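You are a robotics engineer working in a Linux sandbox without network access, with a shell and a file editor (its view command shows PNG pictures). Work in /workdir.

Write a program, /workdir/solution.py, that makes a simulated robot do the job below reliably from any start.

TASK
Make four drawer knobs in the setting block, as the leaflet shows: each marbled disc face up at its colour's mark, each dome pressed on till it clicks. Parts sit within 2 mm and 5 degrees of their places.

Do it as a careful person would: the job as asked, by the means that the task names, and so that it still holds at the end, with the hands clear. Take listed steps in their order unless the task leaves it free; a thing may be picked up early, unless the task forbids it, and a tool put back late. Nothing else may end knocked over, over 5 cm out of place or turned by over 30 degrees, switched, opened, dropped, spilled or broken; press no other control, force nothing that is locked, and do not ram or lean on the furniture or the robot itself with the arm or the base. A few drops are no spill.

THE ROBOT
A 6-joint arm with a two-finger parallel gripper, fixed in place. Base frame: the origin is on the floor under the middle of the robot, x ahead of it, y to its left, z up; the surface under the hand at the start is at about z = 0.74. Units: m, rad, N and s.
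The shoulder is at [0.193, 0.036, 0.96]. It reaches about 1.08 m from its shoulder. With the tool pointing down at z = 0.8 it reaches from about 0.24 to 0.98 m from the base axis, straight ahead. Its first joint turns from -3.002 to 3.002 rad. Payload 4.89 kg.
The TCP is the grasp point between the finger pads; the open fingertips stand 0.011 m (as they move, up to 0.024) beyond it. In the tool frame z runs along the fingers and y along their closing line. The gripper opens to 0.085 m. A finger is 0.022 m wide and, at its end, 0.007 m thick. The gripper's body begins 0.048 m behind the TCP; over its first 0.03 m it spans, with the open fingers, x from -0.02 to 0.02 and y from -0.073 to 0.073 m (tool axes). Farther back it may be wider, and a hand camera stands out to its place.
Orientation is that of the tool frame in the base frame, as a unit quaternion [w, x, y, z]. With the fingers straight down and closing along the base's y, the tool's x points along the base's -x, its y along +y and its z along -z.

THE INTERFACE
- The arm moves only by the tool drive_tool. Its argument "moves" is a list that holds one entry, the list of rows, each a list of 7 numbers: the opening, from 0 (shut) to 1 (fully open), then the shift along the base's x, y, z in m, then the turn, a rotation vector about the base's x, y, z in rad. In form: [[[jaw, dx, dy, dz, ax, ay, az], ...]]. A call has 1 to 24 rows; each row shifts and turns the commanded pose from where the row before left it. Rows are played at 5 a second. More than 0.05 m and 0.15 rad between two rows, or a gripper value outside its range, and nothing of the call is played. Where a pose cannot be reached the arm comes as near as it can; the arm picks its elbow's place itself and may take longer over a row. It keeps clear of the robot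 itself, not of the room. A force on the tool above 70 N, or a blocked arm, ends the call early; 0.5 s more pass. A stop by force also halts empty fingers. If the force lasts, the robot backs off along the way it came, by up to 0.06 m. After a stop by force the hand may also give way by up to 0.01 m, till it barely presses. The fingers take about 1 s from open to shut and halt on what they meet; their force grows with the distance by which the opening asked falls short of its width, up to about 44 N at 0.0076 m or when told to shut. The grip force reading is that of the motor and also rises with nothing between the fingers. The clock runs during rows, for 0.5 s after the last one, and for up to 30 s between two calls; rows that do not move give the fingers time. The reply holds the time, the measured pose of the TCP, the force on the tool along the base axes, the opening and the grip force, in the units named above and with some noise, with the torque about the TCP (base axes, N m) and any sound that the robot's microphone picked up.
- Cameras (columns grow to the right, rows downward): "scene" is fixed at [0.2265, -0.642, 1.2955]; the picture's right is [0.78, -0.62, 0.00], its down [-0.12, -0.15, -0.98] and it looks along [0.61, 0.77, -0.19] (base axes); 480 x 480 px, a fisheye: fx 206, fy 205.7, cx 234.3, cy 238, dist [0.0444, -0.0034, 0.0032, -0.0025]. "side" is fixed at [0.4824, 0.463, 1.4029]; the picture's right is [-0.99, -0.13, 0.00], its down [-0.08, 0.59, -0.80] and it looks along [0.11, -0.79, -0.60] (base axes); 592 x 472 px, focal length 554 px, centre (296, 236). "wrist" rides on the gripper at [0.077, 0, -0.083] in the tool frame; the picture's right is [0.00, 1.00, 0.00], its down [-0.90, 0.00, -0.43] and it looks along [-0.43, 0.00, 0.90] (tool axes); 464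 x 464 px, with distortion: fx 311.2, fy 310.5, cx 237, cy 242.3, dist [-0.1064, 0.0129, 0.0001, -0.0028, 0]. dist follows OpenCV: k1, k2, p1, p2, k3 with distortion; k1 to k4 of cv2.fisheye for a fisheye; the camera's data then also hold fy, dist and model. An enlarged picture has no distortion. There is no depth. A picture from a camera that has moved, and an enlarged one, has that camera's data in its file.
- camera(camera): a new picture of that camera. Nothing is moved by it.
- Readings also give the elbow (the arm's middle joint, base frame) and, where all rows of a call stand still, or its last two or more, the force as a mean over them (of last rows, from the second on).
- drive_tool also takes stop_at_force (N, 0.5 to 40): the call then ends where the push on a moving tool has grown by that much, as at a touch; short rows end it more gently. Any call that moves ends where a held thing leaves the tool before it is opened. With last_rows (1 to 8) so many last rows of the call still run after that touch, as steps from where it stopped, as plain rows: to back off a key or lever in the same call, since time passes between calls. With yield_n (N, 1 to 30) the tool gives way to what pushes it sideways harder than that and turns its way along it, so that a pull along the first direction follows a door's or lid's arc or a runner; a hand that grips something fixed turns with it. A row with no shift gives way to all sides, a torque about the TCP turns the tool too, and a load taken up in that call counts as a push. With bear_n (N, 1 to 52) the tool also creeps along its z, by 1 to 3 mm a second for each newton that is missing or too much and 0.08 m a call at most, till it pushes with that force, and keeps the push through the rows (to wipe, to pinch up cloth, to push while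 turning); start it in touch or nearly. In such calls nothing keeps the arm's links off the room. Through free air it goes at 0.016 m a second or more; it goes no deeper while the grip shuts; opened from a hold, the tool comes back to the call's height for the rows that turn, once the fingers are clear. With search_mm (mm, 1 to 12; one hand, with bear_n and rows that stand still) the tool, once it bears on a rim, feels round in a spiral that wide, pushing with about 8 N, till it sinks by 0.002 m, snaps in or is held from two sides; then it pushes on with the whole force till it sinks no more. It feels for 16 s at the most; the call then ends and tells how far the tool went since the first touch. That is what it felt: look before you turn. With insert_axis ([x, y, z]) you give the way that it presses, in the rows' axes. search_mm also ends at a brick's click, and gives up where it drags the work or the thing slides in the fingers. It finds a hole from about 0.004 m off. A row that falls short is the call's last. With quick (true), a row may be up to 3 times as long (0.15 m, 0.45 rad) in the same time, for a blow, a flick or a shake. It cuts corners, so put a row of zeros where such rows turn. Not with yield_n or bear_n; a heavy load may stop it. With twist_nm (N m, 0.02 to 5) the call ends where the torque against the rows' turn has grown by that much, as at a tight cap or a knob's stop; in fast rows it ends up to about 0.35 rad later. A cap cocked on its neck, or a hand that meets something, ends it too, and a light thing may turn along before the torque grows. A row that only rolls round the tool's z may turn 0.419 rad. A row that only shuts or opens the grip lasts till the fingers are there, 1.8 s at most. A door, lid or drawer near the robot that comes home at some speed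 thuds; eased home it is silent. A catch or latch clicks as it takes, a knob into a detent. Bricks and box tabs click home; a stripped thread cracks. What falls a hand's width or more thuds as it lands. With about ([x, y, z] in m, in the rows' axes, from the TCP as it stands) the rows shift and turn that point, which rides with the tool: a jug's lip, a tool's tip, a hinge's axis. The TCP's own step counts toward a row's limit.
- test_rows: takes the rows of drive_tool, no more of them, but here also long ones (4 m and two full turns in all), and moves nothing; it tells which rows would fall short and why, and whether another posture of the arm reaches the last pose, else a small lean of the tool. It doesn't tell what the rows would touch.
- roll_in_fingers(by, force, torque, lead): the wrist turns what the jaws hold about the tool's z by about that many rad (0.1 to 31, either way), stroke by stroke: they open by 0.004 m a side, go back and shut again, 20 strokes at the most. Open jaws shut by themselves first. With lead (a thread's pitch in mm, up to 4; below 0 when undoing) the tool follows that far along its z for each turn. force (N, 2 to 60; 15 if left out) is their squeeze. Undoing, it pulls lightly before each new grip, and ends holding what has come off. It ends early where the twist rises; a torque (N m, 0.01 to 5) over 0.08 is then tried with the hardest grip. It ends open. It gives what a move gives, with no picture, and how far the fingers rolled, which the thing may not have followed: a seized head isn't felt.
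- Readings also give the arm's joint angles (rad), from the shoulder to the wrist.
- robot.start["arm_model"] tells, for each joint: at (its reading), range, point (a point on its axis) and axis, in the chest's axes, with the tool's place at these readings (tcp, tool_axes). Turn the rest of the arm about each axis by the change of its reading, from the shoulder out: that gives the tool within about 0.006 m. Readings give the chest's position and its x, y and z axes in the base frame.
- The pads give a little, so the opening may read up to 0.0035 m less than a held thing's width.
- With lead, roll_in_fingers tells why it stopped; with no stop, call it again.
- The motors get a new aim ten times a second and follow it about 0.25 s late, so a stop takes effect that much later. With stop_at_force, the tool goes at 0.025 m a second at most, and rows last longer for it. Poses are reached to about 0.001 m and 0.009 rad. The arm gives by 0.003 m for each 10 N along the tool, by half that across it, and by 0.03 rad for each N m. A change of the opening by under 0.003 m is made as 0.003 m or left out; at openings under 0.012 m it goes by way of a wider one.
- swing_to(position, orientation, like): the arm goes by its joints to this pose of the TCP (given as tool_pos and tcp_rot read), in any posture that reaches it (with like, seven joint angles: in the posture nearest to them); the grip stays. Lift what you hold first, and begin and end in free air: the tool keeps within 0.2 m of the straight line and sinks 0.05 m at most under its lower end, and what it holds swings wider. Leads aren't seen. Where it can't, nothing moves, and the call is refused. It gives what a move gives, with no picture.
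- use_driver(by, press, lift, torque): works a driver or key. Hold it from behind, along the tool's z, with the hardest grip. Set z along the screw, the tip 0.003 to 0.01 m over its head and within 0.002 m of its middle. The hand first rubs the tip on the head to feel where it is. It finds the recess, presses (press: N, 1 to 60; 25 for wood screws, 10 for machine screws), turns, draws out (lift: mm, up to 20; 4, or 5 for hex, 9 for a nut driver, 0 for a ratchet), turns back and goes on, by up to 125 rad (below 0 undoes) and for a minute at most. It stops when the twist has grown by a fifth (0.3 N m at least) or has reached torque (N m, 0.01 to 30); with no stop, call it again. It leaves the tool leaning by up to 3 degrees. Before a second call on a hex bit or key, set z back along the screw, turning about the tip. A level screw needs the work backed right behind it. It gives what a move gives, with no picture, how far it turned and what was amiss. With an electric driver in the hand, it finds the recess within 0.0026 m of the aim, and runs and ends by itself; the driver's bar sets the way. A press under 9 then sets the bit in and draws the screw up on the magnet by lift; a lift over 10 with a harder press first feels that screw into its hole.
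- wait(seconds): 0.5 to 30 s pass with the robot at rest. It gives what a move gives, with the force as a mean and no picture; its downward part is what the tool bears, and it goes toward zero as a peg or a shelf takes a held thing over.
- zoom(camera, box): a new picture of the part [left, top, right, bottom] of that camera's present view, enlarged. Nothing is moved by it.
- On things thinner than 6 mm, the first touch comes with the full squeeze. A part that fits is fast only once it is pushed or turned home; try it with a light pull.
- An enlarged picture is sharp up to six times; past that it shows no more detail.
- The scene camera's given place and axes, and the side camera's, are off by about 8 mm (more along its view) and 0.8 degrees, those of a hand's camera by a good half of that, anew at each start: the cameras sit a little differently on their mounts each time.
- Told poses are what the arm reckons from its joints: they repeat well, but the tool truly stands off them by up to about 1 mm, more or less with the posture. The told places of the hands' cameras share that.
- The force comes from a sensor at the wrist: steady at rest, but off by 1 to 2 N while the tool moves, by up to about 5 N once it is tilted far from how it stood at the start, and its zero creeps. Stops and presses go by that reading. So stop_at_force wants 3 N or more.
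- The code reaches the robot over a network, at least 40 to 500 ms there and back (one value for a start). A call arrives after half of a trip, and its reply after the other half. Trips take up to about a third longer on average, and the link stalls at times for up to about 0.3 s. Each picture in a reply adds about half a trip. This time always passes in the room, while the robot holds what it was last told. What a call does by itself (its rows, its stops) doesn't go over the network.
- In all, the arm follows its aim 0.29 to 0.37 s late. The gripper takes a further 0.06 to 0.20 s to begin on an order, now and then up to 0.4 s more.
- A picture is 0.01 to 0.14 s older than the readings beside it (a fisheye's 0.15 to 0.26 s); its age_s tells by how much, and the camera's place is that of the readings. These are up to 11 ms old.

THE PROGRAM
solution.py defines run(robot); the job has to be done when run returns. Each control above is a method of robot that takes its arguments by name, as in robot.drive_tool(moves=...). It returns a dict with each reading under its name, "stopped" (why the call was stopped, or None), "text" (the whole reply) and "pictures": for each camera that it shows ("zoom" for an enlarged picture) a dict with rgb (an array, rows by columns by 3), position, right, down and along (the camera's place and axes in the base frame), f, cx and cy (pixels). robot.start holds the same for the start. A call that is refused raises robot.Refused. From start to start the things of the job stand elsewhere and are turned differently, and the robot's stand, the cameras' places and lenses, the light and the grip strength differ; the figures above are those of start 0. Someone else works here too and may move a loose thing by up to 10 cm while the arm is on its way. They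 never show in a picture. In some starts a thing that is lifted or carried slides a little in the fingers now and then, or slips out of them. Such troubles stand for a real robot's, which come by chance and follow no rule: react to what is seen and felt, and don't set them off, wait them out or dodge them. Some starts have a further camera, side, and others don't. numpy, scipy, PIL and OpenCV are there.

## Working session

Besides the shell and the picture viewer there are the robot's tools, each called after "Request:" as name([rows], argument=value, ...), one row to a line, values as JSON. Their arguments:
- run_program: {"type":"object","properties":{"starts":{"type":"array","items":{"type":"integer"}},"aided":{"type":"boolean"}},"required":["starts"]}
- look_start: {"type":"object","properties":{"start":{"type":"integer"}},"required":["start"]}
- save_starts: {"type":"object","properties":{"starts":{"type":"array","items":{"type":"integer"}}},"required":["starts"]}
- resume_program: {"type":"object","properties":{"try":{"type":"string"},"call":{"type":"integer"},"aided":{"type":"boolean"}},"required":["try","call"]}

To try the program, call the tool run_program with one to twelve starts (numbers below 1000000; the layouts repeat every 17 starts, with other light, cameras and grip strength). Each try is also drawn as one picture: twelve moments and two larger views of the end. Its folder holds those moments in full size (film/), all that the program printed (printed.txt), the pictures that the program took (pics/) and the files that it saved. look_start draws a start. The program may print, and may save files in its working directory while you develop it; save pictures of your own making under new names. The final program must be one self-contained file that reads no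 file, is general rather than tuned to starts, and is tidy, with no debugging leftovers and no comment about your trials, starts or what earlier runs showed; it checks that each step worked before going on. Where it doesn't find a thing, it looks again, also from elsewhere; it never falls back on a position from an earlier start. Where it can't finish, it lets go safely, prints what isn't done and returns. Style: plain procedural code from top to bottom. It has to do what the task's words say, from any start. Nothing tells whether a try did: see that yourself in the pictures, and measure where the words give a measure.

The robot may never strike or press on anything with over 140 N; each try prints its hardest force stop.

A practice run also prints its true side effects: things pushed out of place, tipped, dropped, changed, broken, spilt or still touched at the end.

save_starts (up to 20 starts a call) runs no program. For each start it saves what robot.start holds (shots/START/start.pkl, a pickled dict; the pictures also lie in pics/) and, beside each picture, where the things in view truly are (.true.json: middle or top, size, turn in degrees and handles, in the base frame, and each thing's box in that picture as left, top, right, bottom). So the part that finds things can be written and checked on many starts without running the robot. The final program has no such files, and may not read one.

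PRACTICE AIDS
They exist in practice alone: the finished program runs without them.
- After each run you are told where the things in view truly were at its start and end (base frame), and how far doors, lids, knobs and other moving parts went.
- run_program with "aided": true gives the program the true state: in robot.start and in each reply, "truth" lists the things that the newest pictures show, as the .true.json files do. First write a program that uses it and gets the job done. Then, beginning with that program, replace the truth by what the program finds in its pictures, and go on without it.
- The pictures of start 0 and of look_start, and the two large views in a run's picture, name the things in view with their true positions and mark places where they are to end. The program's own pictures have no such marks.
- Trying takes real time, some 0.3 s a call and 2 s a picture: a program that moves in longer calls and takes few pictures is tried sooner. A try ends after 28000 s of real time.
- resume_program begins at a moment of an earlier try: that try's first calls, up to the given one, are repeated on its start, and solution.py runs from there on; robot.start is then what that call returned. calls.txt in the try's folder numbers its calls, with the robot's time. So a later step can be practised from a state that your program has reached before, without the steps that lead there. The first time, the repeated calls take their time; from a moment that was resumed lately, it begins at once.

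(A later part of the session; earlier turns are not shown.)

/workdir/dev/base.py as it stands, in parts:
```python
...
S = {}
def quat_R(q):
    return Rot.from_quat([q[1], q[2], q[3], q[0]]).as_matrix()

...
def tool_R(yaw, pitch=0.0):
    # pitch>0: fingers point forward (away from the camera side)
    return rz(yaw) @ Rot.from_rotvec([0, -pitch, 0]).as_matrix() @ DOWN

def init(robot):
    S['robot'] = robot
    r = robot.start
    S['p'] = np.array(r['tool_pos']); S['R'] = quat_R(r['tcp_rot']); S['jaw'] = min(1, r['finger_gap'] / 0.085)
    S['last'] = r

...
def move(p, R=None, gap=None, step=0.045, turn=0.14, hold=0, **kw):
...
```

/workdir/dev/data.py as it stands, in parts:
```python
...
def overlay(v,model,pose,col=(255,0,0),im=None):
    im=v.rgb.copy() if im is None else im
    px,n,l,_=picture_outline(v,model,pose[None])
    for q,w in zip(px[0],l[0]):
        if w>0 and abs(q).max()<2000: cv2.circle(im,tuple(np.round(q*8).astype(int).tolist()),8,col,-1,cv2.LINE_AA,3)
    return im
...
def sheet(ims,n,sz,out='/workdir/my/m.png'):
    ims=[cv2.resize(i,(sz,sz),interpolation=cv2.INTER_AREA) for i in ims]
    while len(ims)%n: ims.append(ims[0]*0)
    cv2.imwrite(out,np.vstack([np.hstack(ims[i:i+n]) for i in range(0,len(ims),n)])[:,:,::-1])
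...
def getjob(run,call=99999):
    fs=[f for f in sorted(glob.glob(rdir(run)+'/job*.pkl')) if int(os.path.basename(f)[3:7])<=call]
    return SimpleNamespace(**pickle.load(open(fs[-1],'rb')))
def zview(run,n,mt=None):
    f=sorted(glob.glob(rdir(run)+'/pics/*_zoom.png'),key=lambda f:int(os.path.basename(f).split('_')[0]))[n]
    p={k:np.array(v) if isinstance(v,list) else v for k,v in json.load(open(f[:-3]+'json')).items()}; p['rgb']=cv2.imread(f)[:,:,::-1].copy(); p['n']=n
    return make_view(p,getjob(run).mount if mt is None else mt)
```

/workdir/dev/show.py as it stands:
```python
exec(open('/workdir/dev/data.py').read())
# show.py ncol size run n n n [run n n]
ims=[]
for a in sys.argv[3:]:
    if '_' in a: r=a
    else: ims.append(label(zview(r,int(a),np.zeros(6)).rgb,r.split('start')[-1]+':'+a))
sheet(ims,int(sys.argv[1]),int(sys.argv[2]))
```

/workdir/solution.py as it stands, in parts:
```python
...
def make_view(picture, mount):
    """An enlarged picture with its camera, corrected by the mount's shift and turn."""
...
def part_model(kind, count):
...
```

```bash
cd /workdir && awk '/fit_one> dome/{f=1} f' runs/008_start0/log.txt | grep -v "fit_level\|look_over\|reach_for>" | head -62 | cut -c1-180; python dev/show.py 5 380 008_start0 48 49 55 57 64
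```

```text
c928  fit_one> dome
c934    spot_parts [264, 265] dome 746,-196,757 t87 0.53 | 864,-244,763 t101 0.46 | 846,-273,760 t72 0.44 | 818,-190,758 t86 0.40 | 862,-148,749 t88 0.38 | 838,-170,749 t81 0.37 | 
c943    fit_part [266, 267, 268] dome [843.2, -275.2, 759.5] tilt 124.6 dir 132 0.32 TRUTH err [401.2, 125.8, 2.5] tilt 0 hover -40.5 1.1s
c943    fit_part [266, 267, 268] dome [844.8, -275.9, 760.6] tilt 55.1 dir -45 0.20 TRUTH err [402.8, 125.1, 3.6] tilt 0 hover -41.8 0.1s
c943   inspect None 1.3s
c952    fit_part [269, 270, 271] dome [818.7, -186.7, 757.4] tilt 40.0 dir -42 0.31 TRUTH err [376.7, 214.3, 0.4] tilt 0 hover 0.3 1.2s
c952    fit_part [269, 270, 271] dome [815.8, -187.3, 754.8] tilt 141.3 dir 137 0.17 TRUTH err [373.8, 213.7, -2.2] tilt 0 hover 0.3 0.1s
c952   inspect None 1.4s
c961    fit_part [272, 273, 274] dome [873.5, -247.7, 760.0] tilt 115.1 dir 137 0.28 TRUTH err [431.5, 153.3, 3.0] tilt 0 hover -80.3 1.2s
c961    fit_part [272, 273, 274] dome [876.4, -248.8, 761.5] tilt 63.9 dir -41 0.18 TRUTH err [434.4, 152.2, 4.5] tilt 0 hover -80.7 0.1s
c961   inspect None 1.4s
c967    spot_parts [275, 276] dome 401,-547,763 t23 0.83 | 466,-502,759 t13 0.81 | 442,-402,757 t15 0.66 | 315,-518,756 t5 0.64 | 545,-386,760 t65 0.41 | 511,-408,763 t89 0.40 | 44
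c976    fit_part [277, 278, 279] dome [401.1, -547.1, 763.3] tilt 23.4 dir -142 0.86 TRUTH err [0.1, -0.1, 0.3] tilt 24 hover 0.3 1.2s
c976    fit_part [277, 278, 279] dome [402.1, -546.0, 760.1] tilt 156.6 dir 36 0.82 TRUTH err [1.1, 1.0, -2.9] tilt 24 hover -1.7 0.1s
c976   inspect ('[401.1, -547.1, 763.3] tilt 23.4 dir -142', 2) 1.4s
c978    reach_for [397.6, -549.8, 783.7] turn -83 lean [ 0. 23.] grip [-4.0, 0.0, 20.4] tilt 180.0 dir 0 seatable True 0.4s
c979    fit_part [280] dome [401.2, -546.7, 763.3] tilt 23.4 dir -142 0.94 TRUTH err [0.2, 0.3, 0.3] tilt 24 hover 0.3 0.3s
c982    drv [397.5, -549.8, 801.9] [2.63, 0.49, 1.86] gap 0.0419  
c983    drv [397.4, -549.9, 784.0] [2.52, 0.55, 1.87] gap 0.0419  
c986   pick_up gap 0.0328 0.7s
c989    fit_part [281] blank [606.5, -331.8, 774.2] tilt 0.0 dir 0 0.98 TRUTH err [0.5, -0.8, -0.8] tilt 0 hover -33.5 0.5s
c990     fit_part [282] dome [-8.4, -0.6, 30.3] tilt 169.6 dir 180 0.68 0.4s
c990    look_at_grip True turn -8 lean [ 0. -0.] TRUTH err [3.4, -2.9, -9.4] tilt 1 est tilt 10.3 0.4s
c993    lower_into> off [-0.1, -0.4, 2.7]
c994     drv [596.0, -322.5, 822.4] [0.55, 0.99, 5.41] gap 0.0328 stopped in row 12: touch 
c995    lower_into got 5.2 of 3.8 off [-0.2, 0.0] 0.0s
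c1001    fit_part [283] blank [606.9, -331.9, 774.2] tilt 0.0 dir 0 0.93 TRUTH err [-0.1, 0.1, -0.8] tilt 0 hover -33.5 0.5s
c1005     drv [607.2, -332.5, 831.1] [1.2, -1.1, -0.1] gap 0.0 stopped in row 8: touch 
c1006    touch 4.3 0.0s
c1007    SETBACK in press_dome a dome did not click
c1008  fit_one> dome
c1015    spot_parts [284, 285] dome 619,-269,788 t24 0.82 | 608,-333,789 t32 0.72 | 578,-264,768 t82 0.72 | 588,-202,768 t82 0.70 | 775,-516,746 t98 0.60 | 630,-211,767 t20 0.55 | 
c1018     SETBACK in views_round there is no room to look
c1024    spot_parts [287, 288] dome 466,-501,759 t7 0.83 | 442,-403,758 t27 0.76 | 315,-518,758 t8 0.62 | 540,-391,769 t133 0.47 | 513,-407,762 t88 0.40 | 450,-362,763 t90 0.34 | 4
c1033    fit_part [289, 290, 291] dome [466.5, -501.7, 757.6] tilt 1.9 dir 119 0.84 TRUTH err [-0.5, -0.7, 0.6] tilt 0 hover -0.2 1.3s
c1033    fit_part [289, 290, 291] dome [466.6, -501.8, 753.4] tilt 176.3 dir -66 0.77 TRUTH err [-0.4, -0.8, -3.6] tilt 0 hover -4.1 0.1s
c1033   inspect ('[466.5, -501.7, 757.6] tilt 0.0 dir 0', 2) 1.5s
c1035    reach_for [466.5, -501.7, 778.0] turn -9 lean [0. 0.] grip [0.0, 0.0, 20.4] tilt 180.0 dir 0 seatable True 0.4s
c1036    fit_part [292] dome [466.6, -501.4, 757.6] tilt 0.0 dir 0 0.86 TRUTH err [-0.4, -0.4, 0.6] tilt 0 hover 0.3 0.3s
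c1039    drv [466.3, -501.3, 795.7] [1.22, -1.39, -0.41] gap 0.0419  
c1040    drv [466.5, -501.3, 777.9] [1.05, -0.94, -0.33] gap 0.0419  
c1043   pick_up gap 0.0336 0.7s
c1046    fit_part [293] blank [606.8, -332.1, 774.2] tilt 0.0 dir 0 0.91 TRUTH err [-0.2, -0.1, -0.8] tilt 0 hover -33.5 0.5s
c1047     fit_part [294] dome [-1.3, -0.5, 23.6] tilt 177.7 dir 180 0.75 0.3s
c1047    look_at_grip True turn -8 lean [0. 0.] TRUTH err [1.2, -1.2, -2.9] tilt 1 est tilt 2.5 0.4s
c1050    drv [605.8, -330.3, 832.3] [0.13, 0.52, 21.97] gap 0.0336  snap
c1050    lower_into> off [0.4, -0.1, 9.5]
c1051     drv [606.0, -330.6, 832.5] [1.3, -1.2, 1.2] gap 0.0336 stopped in row 4: touch 
c1052    lower_into got -9.8 of 3.8 off [-0.1, 0.1] 0.0s
c1056    fit_part [295] blank [606.8, -332.0, 774.2] tilt 0.0 dir 0 0.79 TRUTH err [0.8, -0.0, -0.8] tilt 0 hover -33.5 0.5s
c1057     fit_part [296] dome [-3.1, -0.3, 27.2] tilt 170.7 dir 180 0.70 0.3s
c1057    look_at_grip True turn -9 lean [-0. -2.] TRUTH err [2.7, -2.7, -6.8] tilt 1 est tilt 7.2 0.4s
c1060    lower_into> off [0.1, -0.1, 6.4]
c1061     drv [601.5, -327.2, 832.1] [1.6, -0.1, 1.9] gap 0.0336 stopped in row 4: touch 
c1062    lower_into got -6.5 of 3.8 off [0.2, -0.2] 0.0s
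c1066    fit_part [297] blank [606.7, -332.0, 774.2] tilt 0.0 dir 0 0.85 TRUTH err [0.7, 0.0, -0.8] tilt 0 hover -33.5 0.4s
c1067     fit_part [298] dome [-0.2, -0.4, 21.5] tilt 179.7 dir 0 0.66 0.4s
c1067    look_at_grip True turn -9 lean [ 0. -9.] TRUTH err [-0.0, -0.3, -0.3] tilt 7 est tilt 9.5 0.4s
c1070    lower_into> off [0.9, -1.1, 11.5]
c1071     drv [607.1, -332.3, 832.5] [1.2, -0.8, 0.5] gap 0.0336 stopped in row 4: touch 
c1072    lower_into got -11.7 of 3.8 off [-0.2, -0.4] 0.0s
c1073    SETBACK in seat the dome does not go in
```

View /workdir/my/m.png

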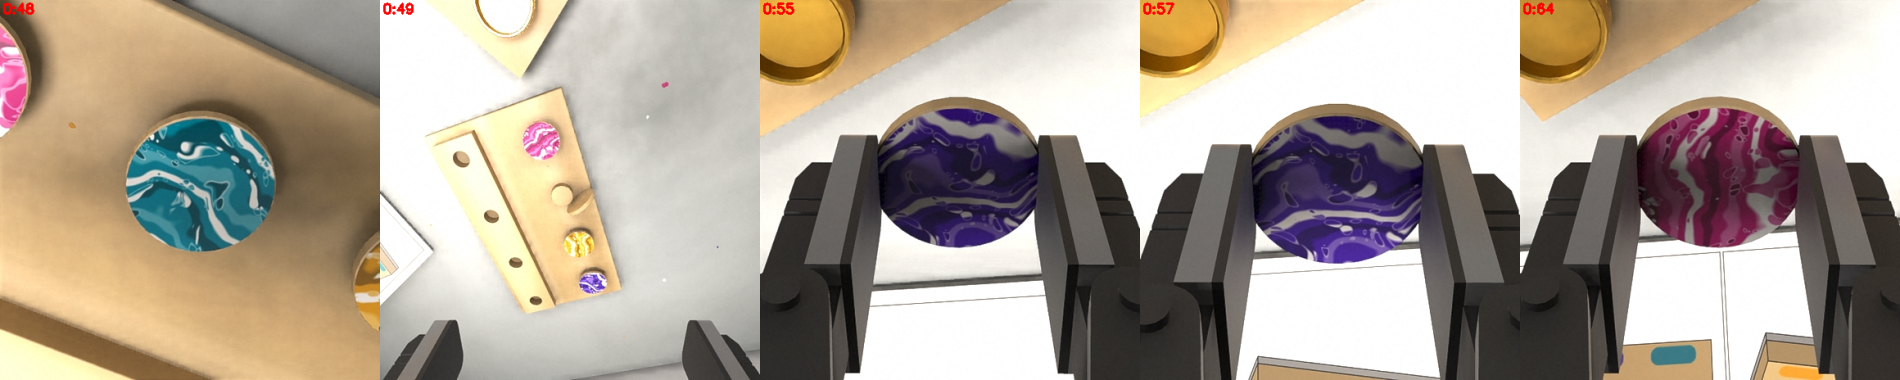

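```bash
cd /workdir
cat dev/base.py > solution.py && cat >> solution.py <<'E'
def run(robot):
    init(robot)
    r = move([0.61, -0.3, 0.9], tool_R(-0.6), hold=2)
    def go(d, tag, **k):
        r = move(S['p'] + np.array(d) / 1000, **k); w = Rot.from_matrix(quat_R(r['tcp_rot']) @ S['R'].T).as_rotvec()
        print(tag, d, ((r['tool_pos'] - S['p']) * 1000).round(1), (w * 1000).round(0), r['joint angles'], file=open('o.txt', 'a'))
    for i in range(3): go([0, 0, 0], 'still', hold=2)
    for i in range(2): go([0, 0, 20], 'up', hold=2); go([0, 0, -20], 'down', hold=2); go([0, 0, 0], 'still', hold=8)
    for i in range(6): go([0, 0, -3], 'down', step=.001, hold=2)
    for d in ([.3, 0, 0], [-.3, 0, 0], [0, .3, 0], [0, -.3, 0]):
        for i in range(6): go(d, 'side', hold=2)
    for d in ([.4, 0, -3], [-.4, 0, -3], [0, .4, -3], [0, -.4, -3]):
        for i in range(3): go(d, 'both', step=.001, hold=2)
E
cat > /tmp/a.py <<'E'
exec(open('/workdir/dev/data.py').read())
r='008_start0'; job=getjob(r); ims=[]
for n,kind,g in ((18,'blank',30.6),(55,'disc',22.5),(282,'dome',20.6),(294,'dome',20.4)):
    v=zview(r,n); v=make_view(dict(v.picture,position=job.camera_place,**dict(zip(('right','down','along'),job.camera_axes.T))),job.mount)
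    p=np.array([-.004*(n==282),0,g/1000,0,0,-1]); ims.append(overlay(v,part_model(kind,60),p))
sheet(ims,2,800)
E
python /tmp/a.py
```

```text
(no output)
```

View /workdir/my/m.png

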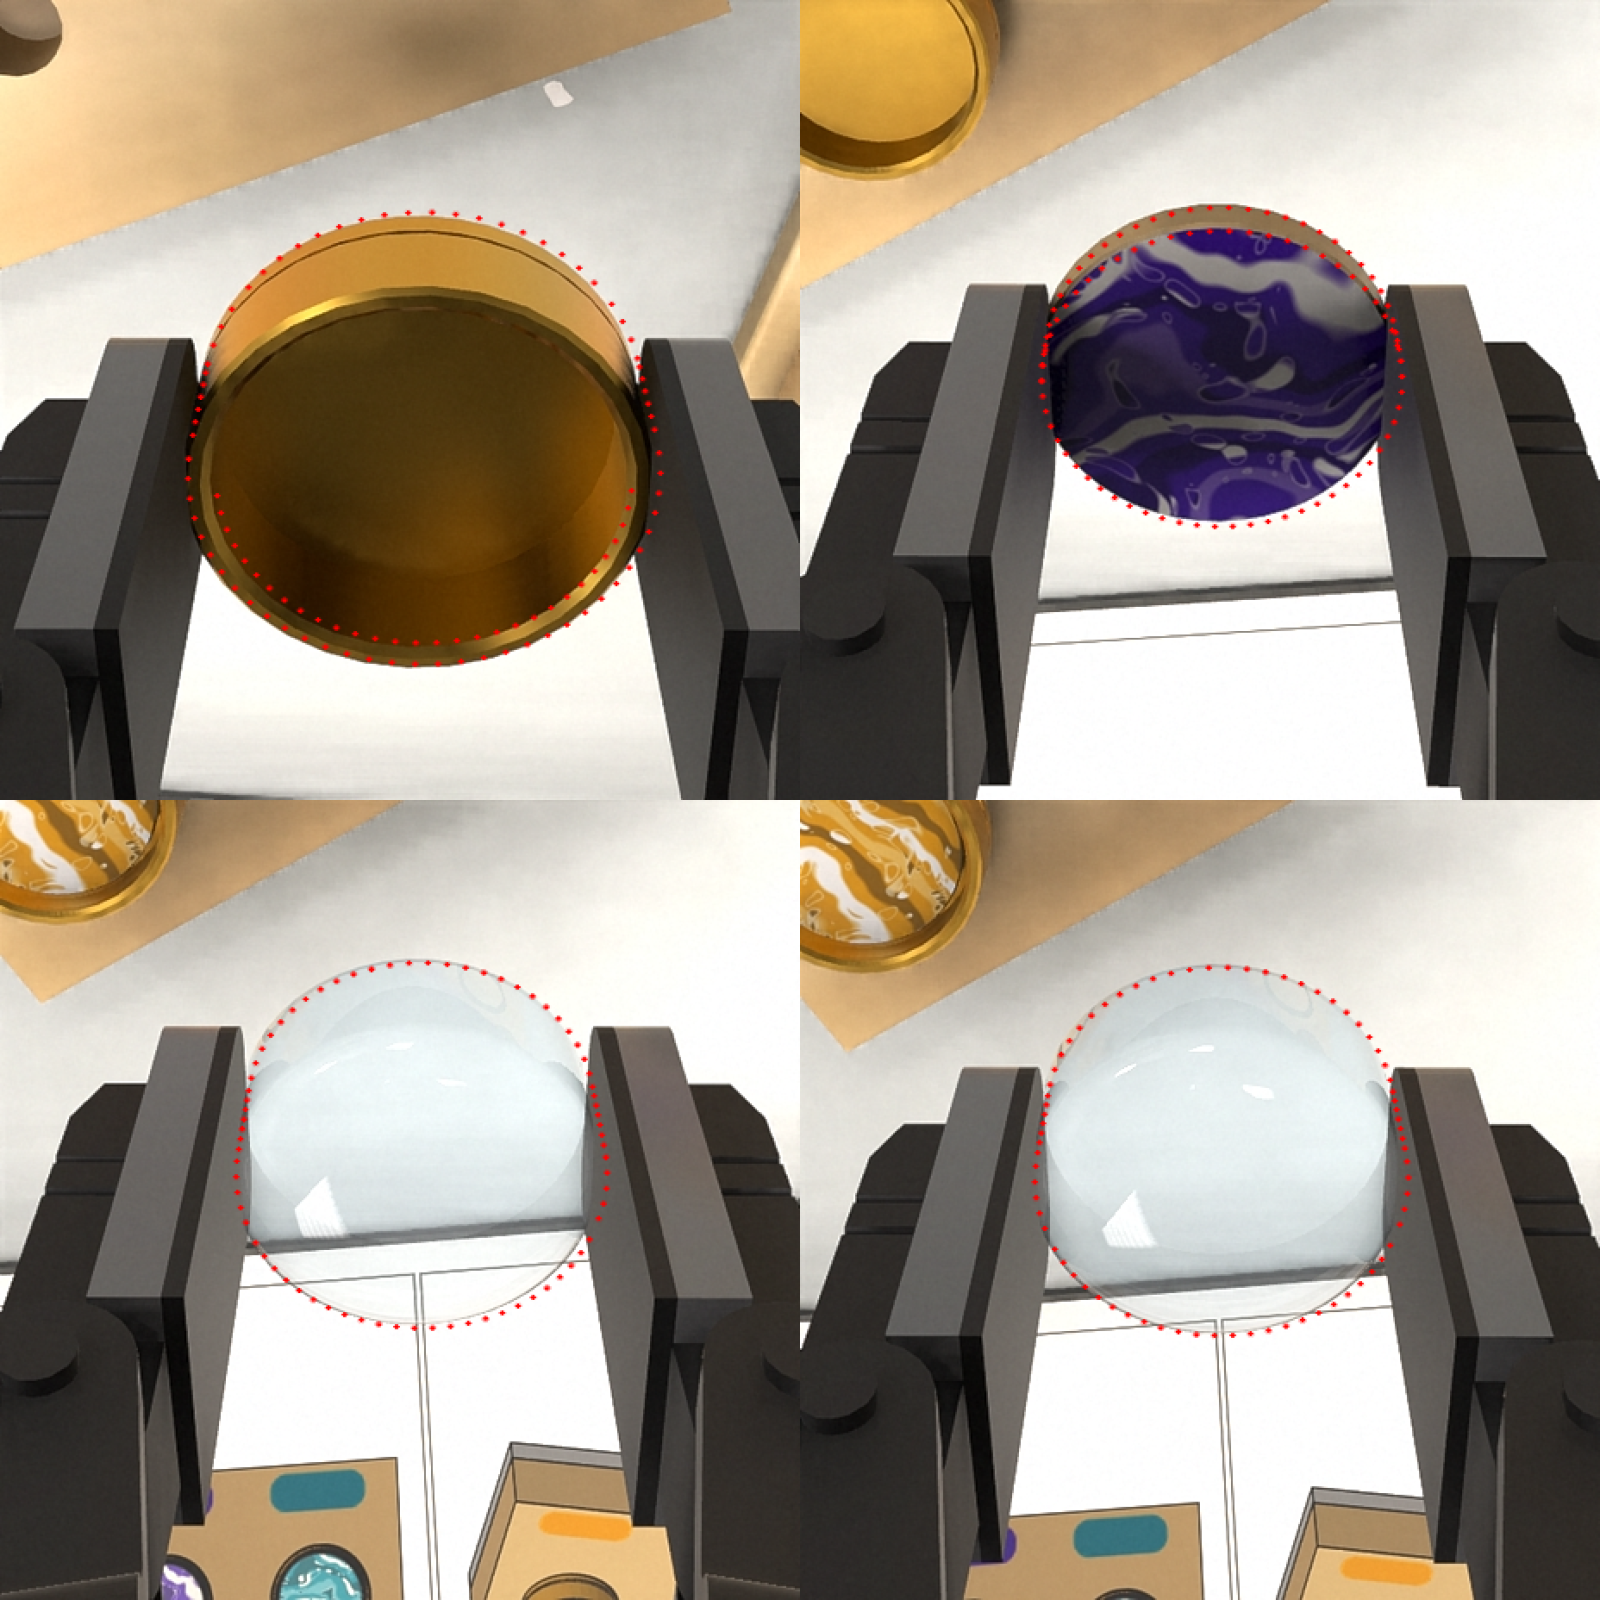

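Request:
run_program(starts=[0], aided=true)

```text
start 0: the program ran to its end; ended at 100 s after 52 calls; force stops 0; side effects: none; picture: runs/009_start0/film.png
truly, at the start (base frame, m): knob setting block middle [0.604, -0.298, 0.756], turned -99.0 degrees; brass knob blank middle [0.887, -0.057, 0.766], turned -135.0 degrees; teal marbled disc middle [0.746, -0.089, 0.76], turned -135.0 degrees; brass knob blank middle [0.842, -0.101, 0.766], turned -135.0 degrees; purple marbled disc middle [0.829, -0.008, 0.76], turned -85.0 degrees; brass knob blank middle [0.798, -0.145, 0.766], turned -135.0 degrees; pink marbled disc middle [0.705, -0.13, 0.76], turned -35.0 degrees; brass knob blank middle [0.753, -0.189, 0.766], turned -135.0 degrees; gold marbled disc middle [0.787, -0.049, 0.76], turned 15.0 degrees; clear dome middle [0.442, -0.401, 0.757], turned 78.0 degrees; clear dome middle [0.315, -0.518, 0.757], turned 114.0 degrees; clear dome middle [0.467, -0.501, 0.757], turned -88.0 degrees; clear dome middle [0.401, -0.547, 0.763], turned 24.0 degrees; dome board middle [0.404, -0.488, 0.749], turned -126.0 degrees; clean stir stick middle [0.314, -0.753, 0.839], turned 126.0 degrees; stick pot middle [0.294, -0.767, 0.804], turned -45.0 degrees
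truly, at the end (base frame, m): knob setting block middle [0.604, -0.298, 0.756], turned -99.0 degrees; brass knob blank middle [0.887, -0.057, 0.766], turned -135.0 degrees; teal marbled disc middle [0.746, -0.089, 0.76], turned -135.0 degrees; brass knob blank middle [0.842, -0.101, 0.766], turned -135.0 degrees; purple marbled disc middle [0.829, -0.008, 0.76], turned -85.0 degrees; brass knob blank middle [0.798, -0.145, 0.766], turned -135.0 degrees; pink marbled disc middle [0.705, -0.13, 0.76], turned -35.0 degrees; brass knob blank middle [0.753, -0.189, 0.766], turned -135.0 degrees; gold marbled disc middle [0.787, -0.049, 0.76], turned 15.0 degrees; clear dome middle [0.442, -0.401, 0.757], turned 78.0 degrees; clear dome middle [0.315, -0.518, 0.757], turned 114.0 degrees; clear dome middle [0.467, -0.501, 0.757], turned -88.0 degrees; clear dome middle [0.401, -0.547, 0.763], turned 24.0 degrees; knob leaflet middle [0.844, -0.427, 0.873], turned -124.0 degrees; blanks board middle [0.793, -0.096, 0.75], turned -135.0 degrees; dome board middle [0.404, -0.488, 0.749], turned -126.0 degrees
```

```bash
cd /workdir && cut -d']' -f1-3 runs/009_start0/o.txt | tr -s ' '
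```

```text
still [0, 0, 0] [ 0. 0. -0.2] [ 2. -1. -1.
still [0, 0, 0] [ 0. 0. -0.3] [ 2. -1. -1.
still [0, 0, 0] [ 0. 0. -0.2] [ 2. -1. -1.
up [0, 0, 20] [0.1 0.1 0.3] [ 2. -1. -1.
down [0, 0, -20] [ 0.3 -0.1 -0.1] [ 2. -1. -1.
still [0, 0, 0] [ 0.3 -0.1 0. ] [ 2. -1. -1.
up [0, 0, 20] [0.1 0.2 0.3] [ 2. -1. -1.
down [0, 0, -20] [0. 0.1 0.3] [ 2. -1. -1.
still [0, 0, 0] [0. 0.1 0.3] [ 2. -1. -1.
down [0, 0, -3] [ 0. -0.1 0.2] [ 2. -1. -1.
down [0, 0, -3] [ 0.3 0. -0.2] [ 2. -1. -1.
down [0, 0, -3] [ 0.2 0.3 -0.4] [ 2. -1. -1.
down [0, 0, -3] [ 0.3 0. -0.3] [ 2. -1. -1.
down [0, 0, -3] [-0.4 -0.7 -0.7] [ 2. -1. -1.
down [0, 0, -3] [-0.1 -0.5 -0.7] [ 2. -1. -1.
side [0.3, 0, 0] [ 0.1 0.1 -0.6] [ 2. -1. -1.
side [0.3, 0, 0] [-0.2 0.1 -0.6] [ 2. -1. -1.
side [0.3, 0, 0] [ 0.3 -0.6 -0.8] [ 2. -1. -1.
side [0.3, 0, 0] [ 0. -0.6 -0.8] [ 2. -1. -1.
side [0.3, 0, 0] [-0.3 -0.6 -0.8] [ 2. -1. -1.
side [0.3, 0, 0] [-0.6 -0.6 -0.8] [ 2. -1. -1.
side [-0.3, 0, 0] [-0.3 -0.6 -0.8] [ 2. -1. -1.
side [-0.3, 0, 0] [ 0. -0.6 -0.8] [ 2. -1. -1.
side [-0.3, 0, 0] [ 0.3 -0.6 -0.8] [ 2. -1. -1.
side [-0.3, 0, 0] [ 0.6 -0.6 -0.8] [ 2. -1. -1.
side [-0.3, 0, 0] [ 0.1 0. -0.7] [ 2. -1. -1.
side [-0.3, 0, 0] [ 0.4 -0.1 -0.8] [ 2. -1. -1.
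side [0, 0.3, 0] [ 0.4 -0.3 -0.8] [ 2. -1. -1.
side [0, 0.3, 0] [ 0.4 -0.6 -0.8] [ 2. -1. -1.
side [0, 0.3, 0] [ 0.4 -0.9 -0.8] [ 2. -1. -1.
side [0, 0.3, 0] [-0.5 -0.6 -0.5] [ 2. -1. -1.
side [0, 0.3, 0] [-0.5 -0.9 -0.6] [ 2. -1. -1.
side [0, 0.3, 0] [ 0.2 -0.2 -0.6] [ 2. -1. -1.
side [0, -0.3, 0] [ 0.2 0.1 -0.5] [ 2. -1. -1.
side [0, -0.3, 0] [-0.4 -0.3 -0.6] [ 2. -1. -1.
side [0, -0.3, 0] [-0.3 -0. -0.6] [ 2. -1. -1.
side [0, -0.3, 0] [-0.3 0.3 -0.6] [ 2. -1. -1.
side [0, -0.3, 0] [ 0.5 -0.2 -0.5] [ 2. -1. -1.
side [0, -0.3, 0] [ 0. -0.4 -1.3] [ 2. -1. -1.
both [0.4, 0, -3] [-0.5 -0.2 -0.9] [ 2. -1. -1.
both [0.4, 0, -3] [ 0. -0.8 -1.7] [ 2. -1. -1.
both [0.4, 0, -3] [ 0.1 -0.5 -1.5] [ 2. -1. -1.
both [-0.4, 0, -3] [ 0.6 -0.1 -2. ] [ 2. -1. -1.
both [-0.4, 0, -3] [-0.4 -0.3 -1.9] [ 2. -1. -1.
both [-0.4, 0, -3] [ 0. -0.6 -2.3] [ 2. -1. -1.
both [0, 0.4, -3] [ 0. -0.8 -2.2] [ 2. -1. -1.
both [0, 0.4, -3] [-0.2 -0.1 -2.8] [ 2. -1. -1.
both [0, 0.4, -3] [ 0.1 -0.4 -2.8] [ 2. -1. -1.
both [0, -0.4, -3] [ 0.1 -0. -3.1] [ 2. -1. -1.
both [0, -0.4, -3] [-0.6 -0.4 -3.3] [ 2. -1. -1.
both [0, -0.4, -3] [ 0. -0.6 -3.6] [ 2. -1. -1.
```

```bash
cd /workdir && python - <<'E'
import re,numpy as np
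c=np.zeros(3); a=-0.71
for l in open('runs/009_start0/o.txt'):
    g=[np.array([float(x) for x in s.replace(',',' ').split()]) for s in re.findall(r'\[(.*?)\]',l)]
    c+=g[0]; p=c+g[1]; R=np.array([[np.cos(a),np.sin(a),0],[-np.sin(a),np.cos(a),0],[0,0,1]])
    print(l.split()[0],(R@c).round(1),(R@p).round(1),(g[3]*1000)[[0,1,3,4,5,6]].astype(int))
E
grep "err" runs/004_start0/printed.txt | head -24 | tr -s ' ' | tr '\n' ';'
```

```text
still [0. 0. 0.] [ 0.   0.  -0.2] [-716  429 1689 2121 1569 -113]
still [0. 0. 0.] [ 0.   0.  -0.3] [-716  429 1689 2121 1569 -113]
still [0. 0. 0.] [ 0.   0.  -0.2] [-716  429 1689 2121 1569 -113]
up [ 0.  0. 20.] [ 0.   0.1 20.3] [-716  407 1665 2072 1569 -113]
down [0. 0. 0.] [ 0.3  0.1 -0.1] [-716  431 1688 2119 1569 -113]
still [0. 0. 0.] [0.3 0.1 0. ] [-716  431 1688 2119 1569 -113]
up [ 0.  0. 20.] [-0.1  0.2 20.3] [-716  407 1665 2072 1569 -113]
down [0. 0. 0.] [-0.1  0.1  0.3] [-716  429 1689 2119 1569 -113]
still [0. 0. 0.] [-0.1  0.1  0.3] [-716  429 1688 2119 1569 -113]
down [ 0.  0. -3.] [ 0.1 -0.1 -2.8] [-716  435 1691 2126 1569 -113]
down [ 0.  0. -6.] [ 0.2  0.2 -6.2] [-716  438 1696 2135 1569 -113]
down [ 0.  0. -9.] [-0.   0.4 -9.4] [-716  442 1698 2142 1569 -113]
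down [  0.   0. -12.] [  0.2   0.2 -12.3] [-716  447 1702 2149 1569 -113]
down [  0.   0. -15.] [  0.2  -0.8 -15.7] [-717  450 1705 2155 1569 -115]
down [  0.   0. -18.] [  0.3  -0.4 -18.7] [-717  454 1709 2162 1569 -115]
side [  0.2   0.2 -18. ] [  0.2   0.3 -18.6] [-716  456 1707 2162 1569 -113]
side [  0.5   0.4 -18. ] [  0.2   0.3 -18.6] [-716  456 1707 2162 1569 -113]
side [  0.7   0.6 -18. ] [  1.3   0.3 -18.8] [-716  457 1705 2161 1569 -113]
side [  0.9   0.8 -18. ] [  1.3   0.3 -18.8] [-716  457 1705 2161 1569 -113]
side [  1.1   1.  -18. ] [  1.3   0.3 -18.8] [-716  457 1705 2161 1569 -113]
side [  1.4   1.2 -18. ] [  1.3   0.3 -18.8] [-716  457 1705 2161 1569 -113]
side [  1.1   1.  -18. ] [  1.3   0.3 -18.8] [-716  457 1705 2161 1569 -113]
side [  0.9   0.8 -18. ] [  1.3   0.3 -18.8] [-716  457 1705 2161 1569 -113]
side [  0.7   0.6 -18. ] [  1.3   0.3 -18.8] [-716  457 1705 2161 1569 -113]
side [  0.5   0.4 -18. ] [  1.3   0.3 -18.8] [-716  457 1705 2161 1569 -113]
side [  0.2   0.2 -18. ] [  0.3   0.3 -18.7] [-716  454 1707 2162 1569 -113]
side [ -0.  -0. -18.] [  0.4   0.2 -18.8] [-716  454 1707 2162 1569 -113]
side [ -0.2   0.2 -18. ] [  0.3   0.3 -18.8] [-716  454 1707 2162 1569 -113]
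side [ -0.4   0.5 -18. ] [  0.3   0.3 -18.8] [-716  454 1707 2162 1569 -113]
side [ -0.6   0.7 -18. ] [  0.3   0.3 -18.8] [-716  454 1707 2162 1569 -113]
side [ -0.8   0.9 -18. ] [ -0.8   0.1 -18.5] [-716  452 1710 2164 1569 -113]
side [ -1.    1.1 -18. ] [ -0.8   0.1 -18.6] [-716  452 1710 2164 1569 -113]
side [ -1.2   1.4 -18. ] [ -0.9   1.3 -18.6] [-714  454 1710 2164 1569 -112]
side [ -1.    1.1 -18. ] [ -0.9   1.3 -18.5] [-714  454 1710 2164 1569 -112]
side [ -0.8   0.9 -18. ] [ -0.9   0.4 -18.6] [-716  452 1710 2164 1569 -113]
side [ -0.6   0.7 -18. ] [ -0.8   0.5 -18.6] [-716  452 1710 2164 1569 -113]
side [ -0.4   0.5 -18. ] [ -0.8   0.5 -18.6] [-716  452 1710 2164 1569 -113]
side [ -0.2   0.2 -18. ] [  0.3   0.4 -18.5] [-716  454 1707 2162 1569 -113]
side [ -0.  -0. -18.] [  0.3  -0.3 -19.3] [-716  456 1709 2164 1569 -115]
both [  0.3   0.3 -21. ] [  0.1  -0.2 -21.9] [-716  459 1710 2169 1569 -113]
both [  0.6   0.5 -24. ] [  1.1  -0.1 -25.7] [-716  466 1712 2178 1569 -113]
both [  0.9   0.8 -27. ] [  1.3   0.5 -28.5] [-716  469 1714 2183 1569 -113]
both [  0.6   0.5 -30. ] [  1.1   0.8 -32. ] [-714  475 1717 2192 1569 -113]
both [  0.3   0.3 -33. ] [  0.2  -0.2 -34.9] [-716  476 1723 2201 1569 -115]
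both [ -0.  -0. -36.] [  0.4  -0.5 -38.3] [-716  482 1726 2208 1569 -115]
both [ -0.3   0.3 -39. ] [  0.3  -0.3 -41.2] [-716  485 1728 2215 1569 -115]
both [ -0.5   0.6 -42. ] [ -0.6   0.4 -44.8] [-716  489 1733 2224 1569 -113]
both [ -0.8   0.9 -45. ] [ -0.4   0.7 -47.8] [-716  494 1735 2231 1569 -113]
both [ -0.5   0.6 -48. ] [ -0.4   0.7 -51.1] [-714  499 1738 2238 1569 -113]
both [ -0.3   0.3 -51. ] [ -0.5  -0.4 -54.3] [-716  503 1742 2244 1569 -115]
both [ -0.  -0. -54.] [  0.4  -0.5 -57.6] [-716  510 1742 2251 1569 -115]
 err [-0.15 0.41 0.29] [0.2 2. 2.9]; err [-0.15 0.41 0.29] [0.2 2. 2.9]; err [-0.85 -0.59 -0.81] [0.2 2. 2.9]; err [ 0.55 -0.29 0.09] [0.2 2. 2.9]; err [ 0.05 0.21 -0.01] [0.2 2. 2.9]; err [ 0.05 0.21 -0.01] [0.2 2. 2.9]; err [-0.7 0.1 -0.6] [ 5.2 2.2 -0.4]; err [ 0. -0.6 0.4] [ 5.2 2.2 -0.4]; err [ 0.29 -0.04 -0.1 ] [ 1.7 -4.1 2.9]; err [ 0.09 -0.14 -0.1 ] [ 1.7 -4.1 2.9]; err [-0.5 0.58 0.3 ] [ 1.7 -4.1 2.9]; err [ 0.1 0.08 -0.6 ] [ 1.7 -4.1 2.9]; err [-0.5 -0.3 0.2] [ 1.8 -0.8 -4.9]; err [-0.1 0.4 -0.1] [ 1.8 -0.8 -4.9]; err [ 0.39 0.06 -0.2 ] [0.2 2. 0.9]; err [ 0.29 -0.04 -0.2 ] [0.2 2. 0.9]; err [-0.58 -0.53 0. ] [0.2 2. 0.9]; err [ 0.32 0.27 -0.2 ] [0.2 2. 0.9]; err [-0.6 0.4 -1.5] [ 0.8 1.8 -3. ]; err [-0.4 0.5 -1.4] [ 5.2 2.2 -3. ]; err [ 0.19 -0.64 3. ] [-2. 0.2 -1.1]; err [0.89 0.36 0. ] [-2. 0.2 0.9]; err [-0.21 -0.14 -0.4 ] [-2. 0.2 0.9]; err [-0.21 -0.14 -0.5 ] [-2. 0.2 0.9];
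```

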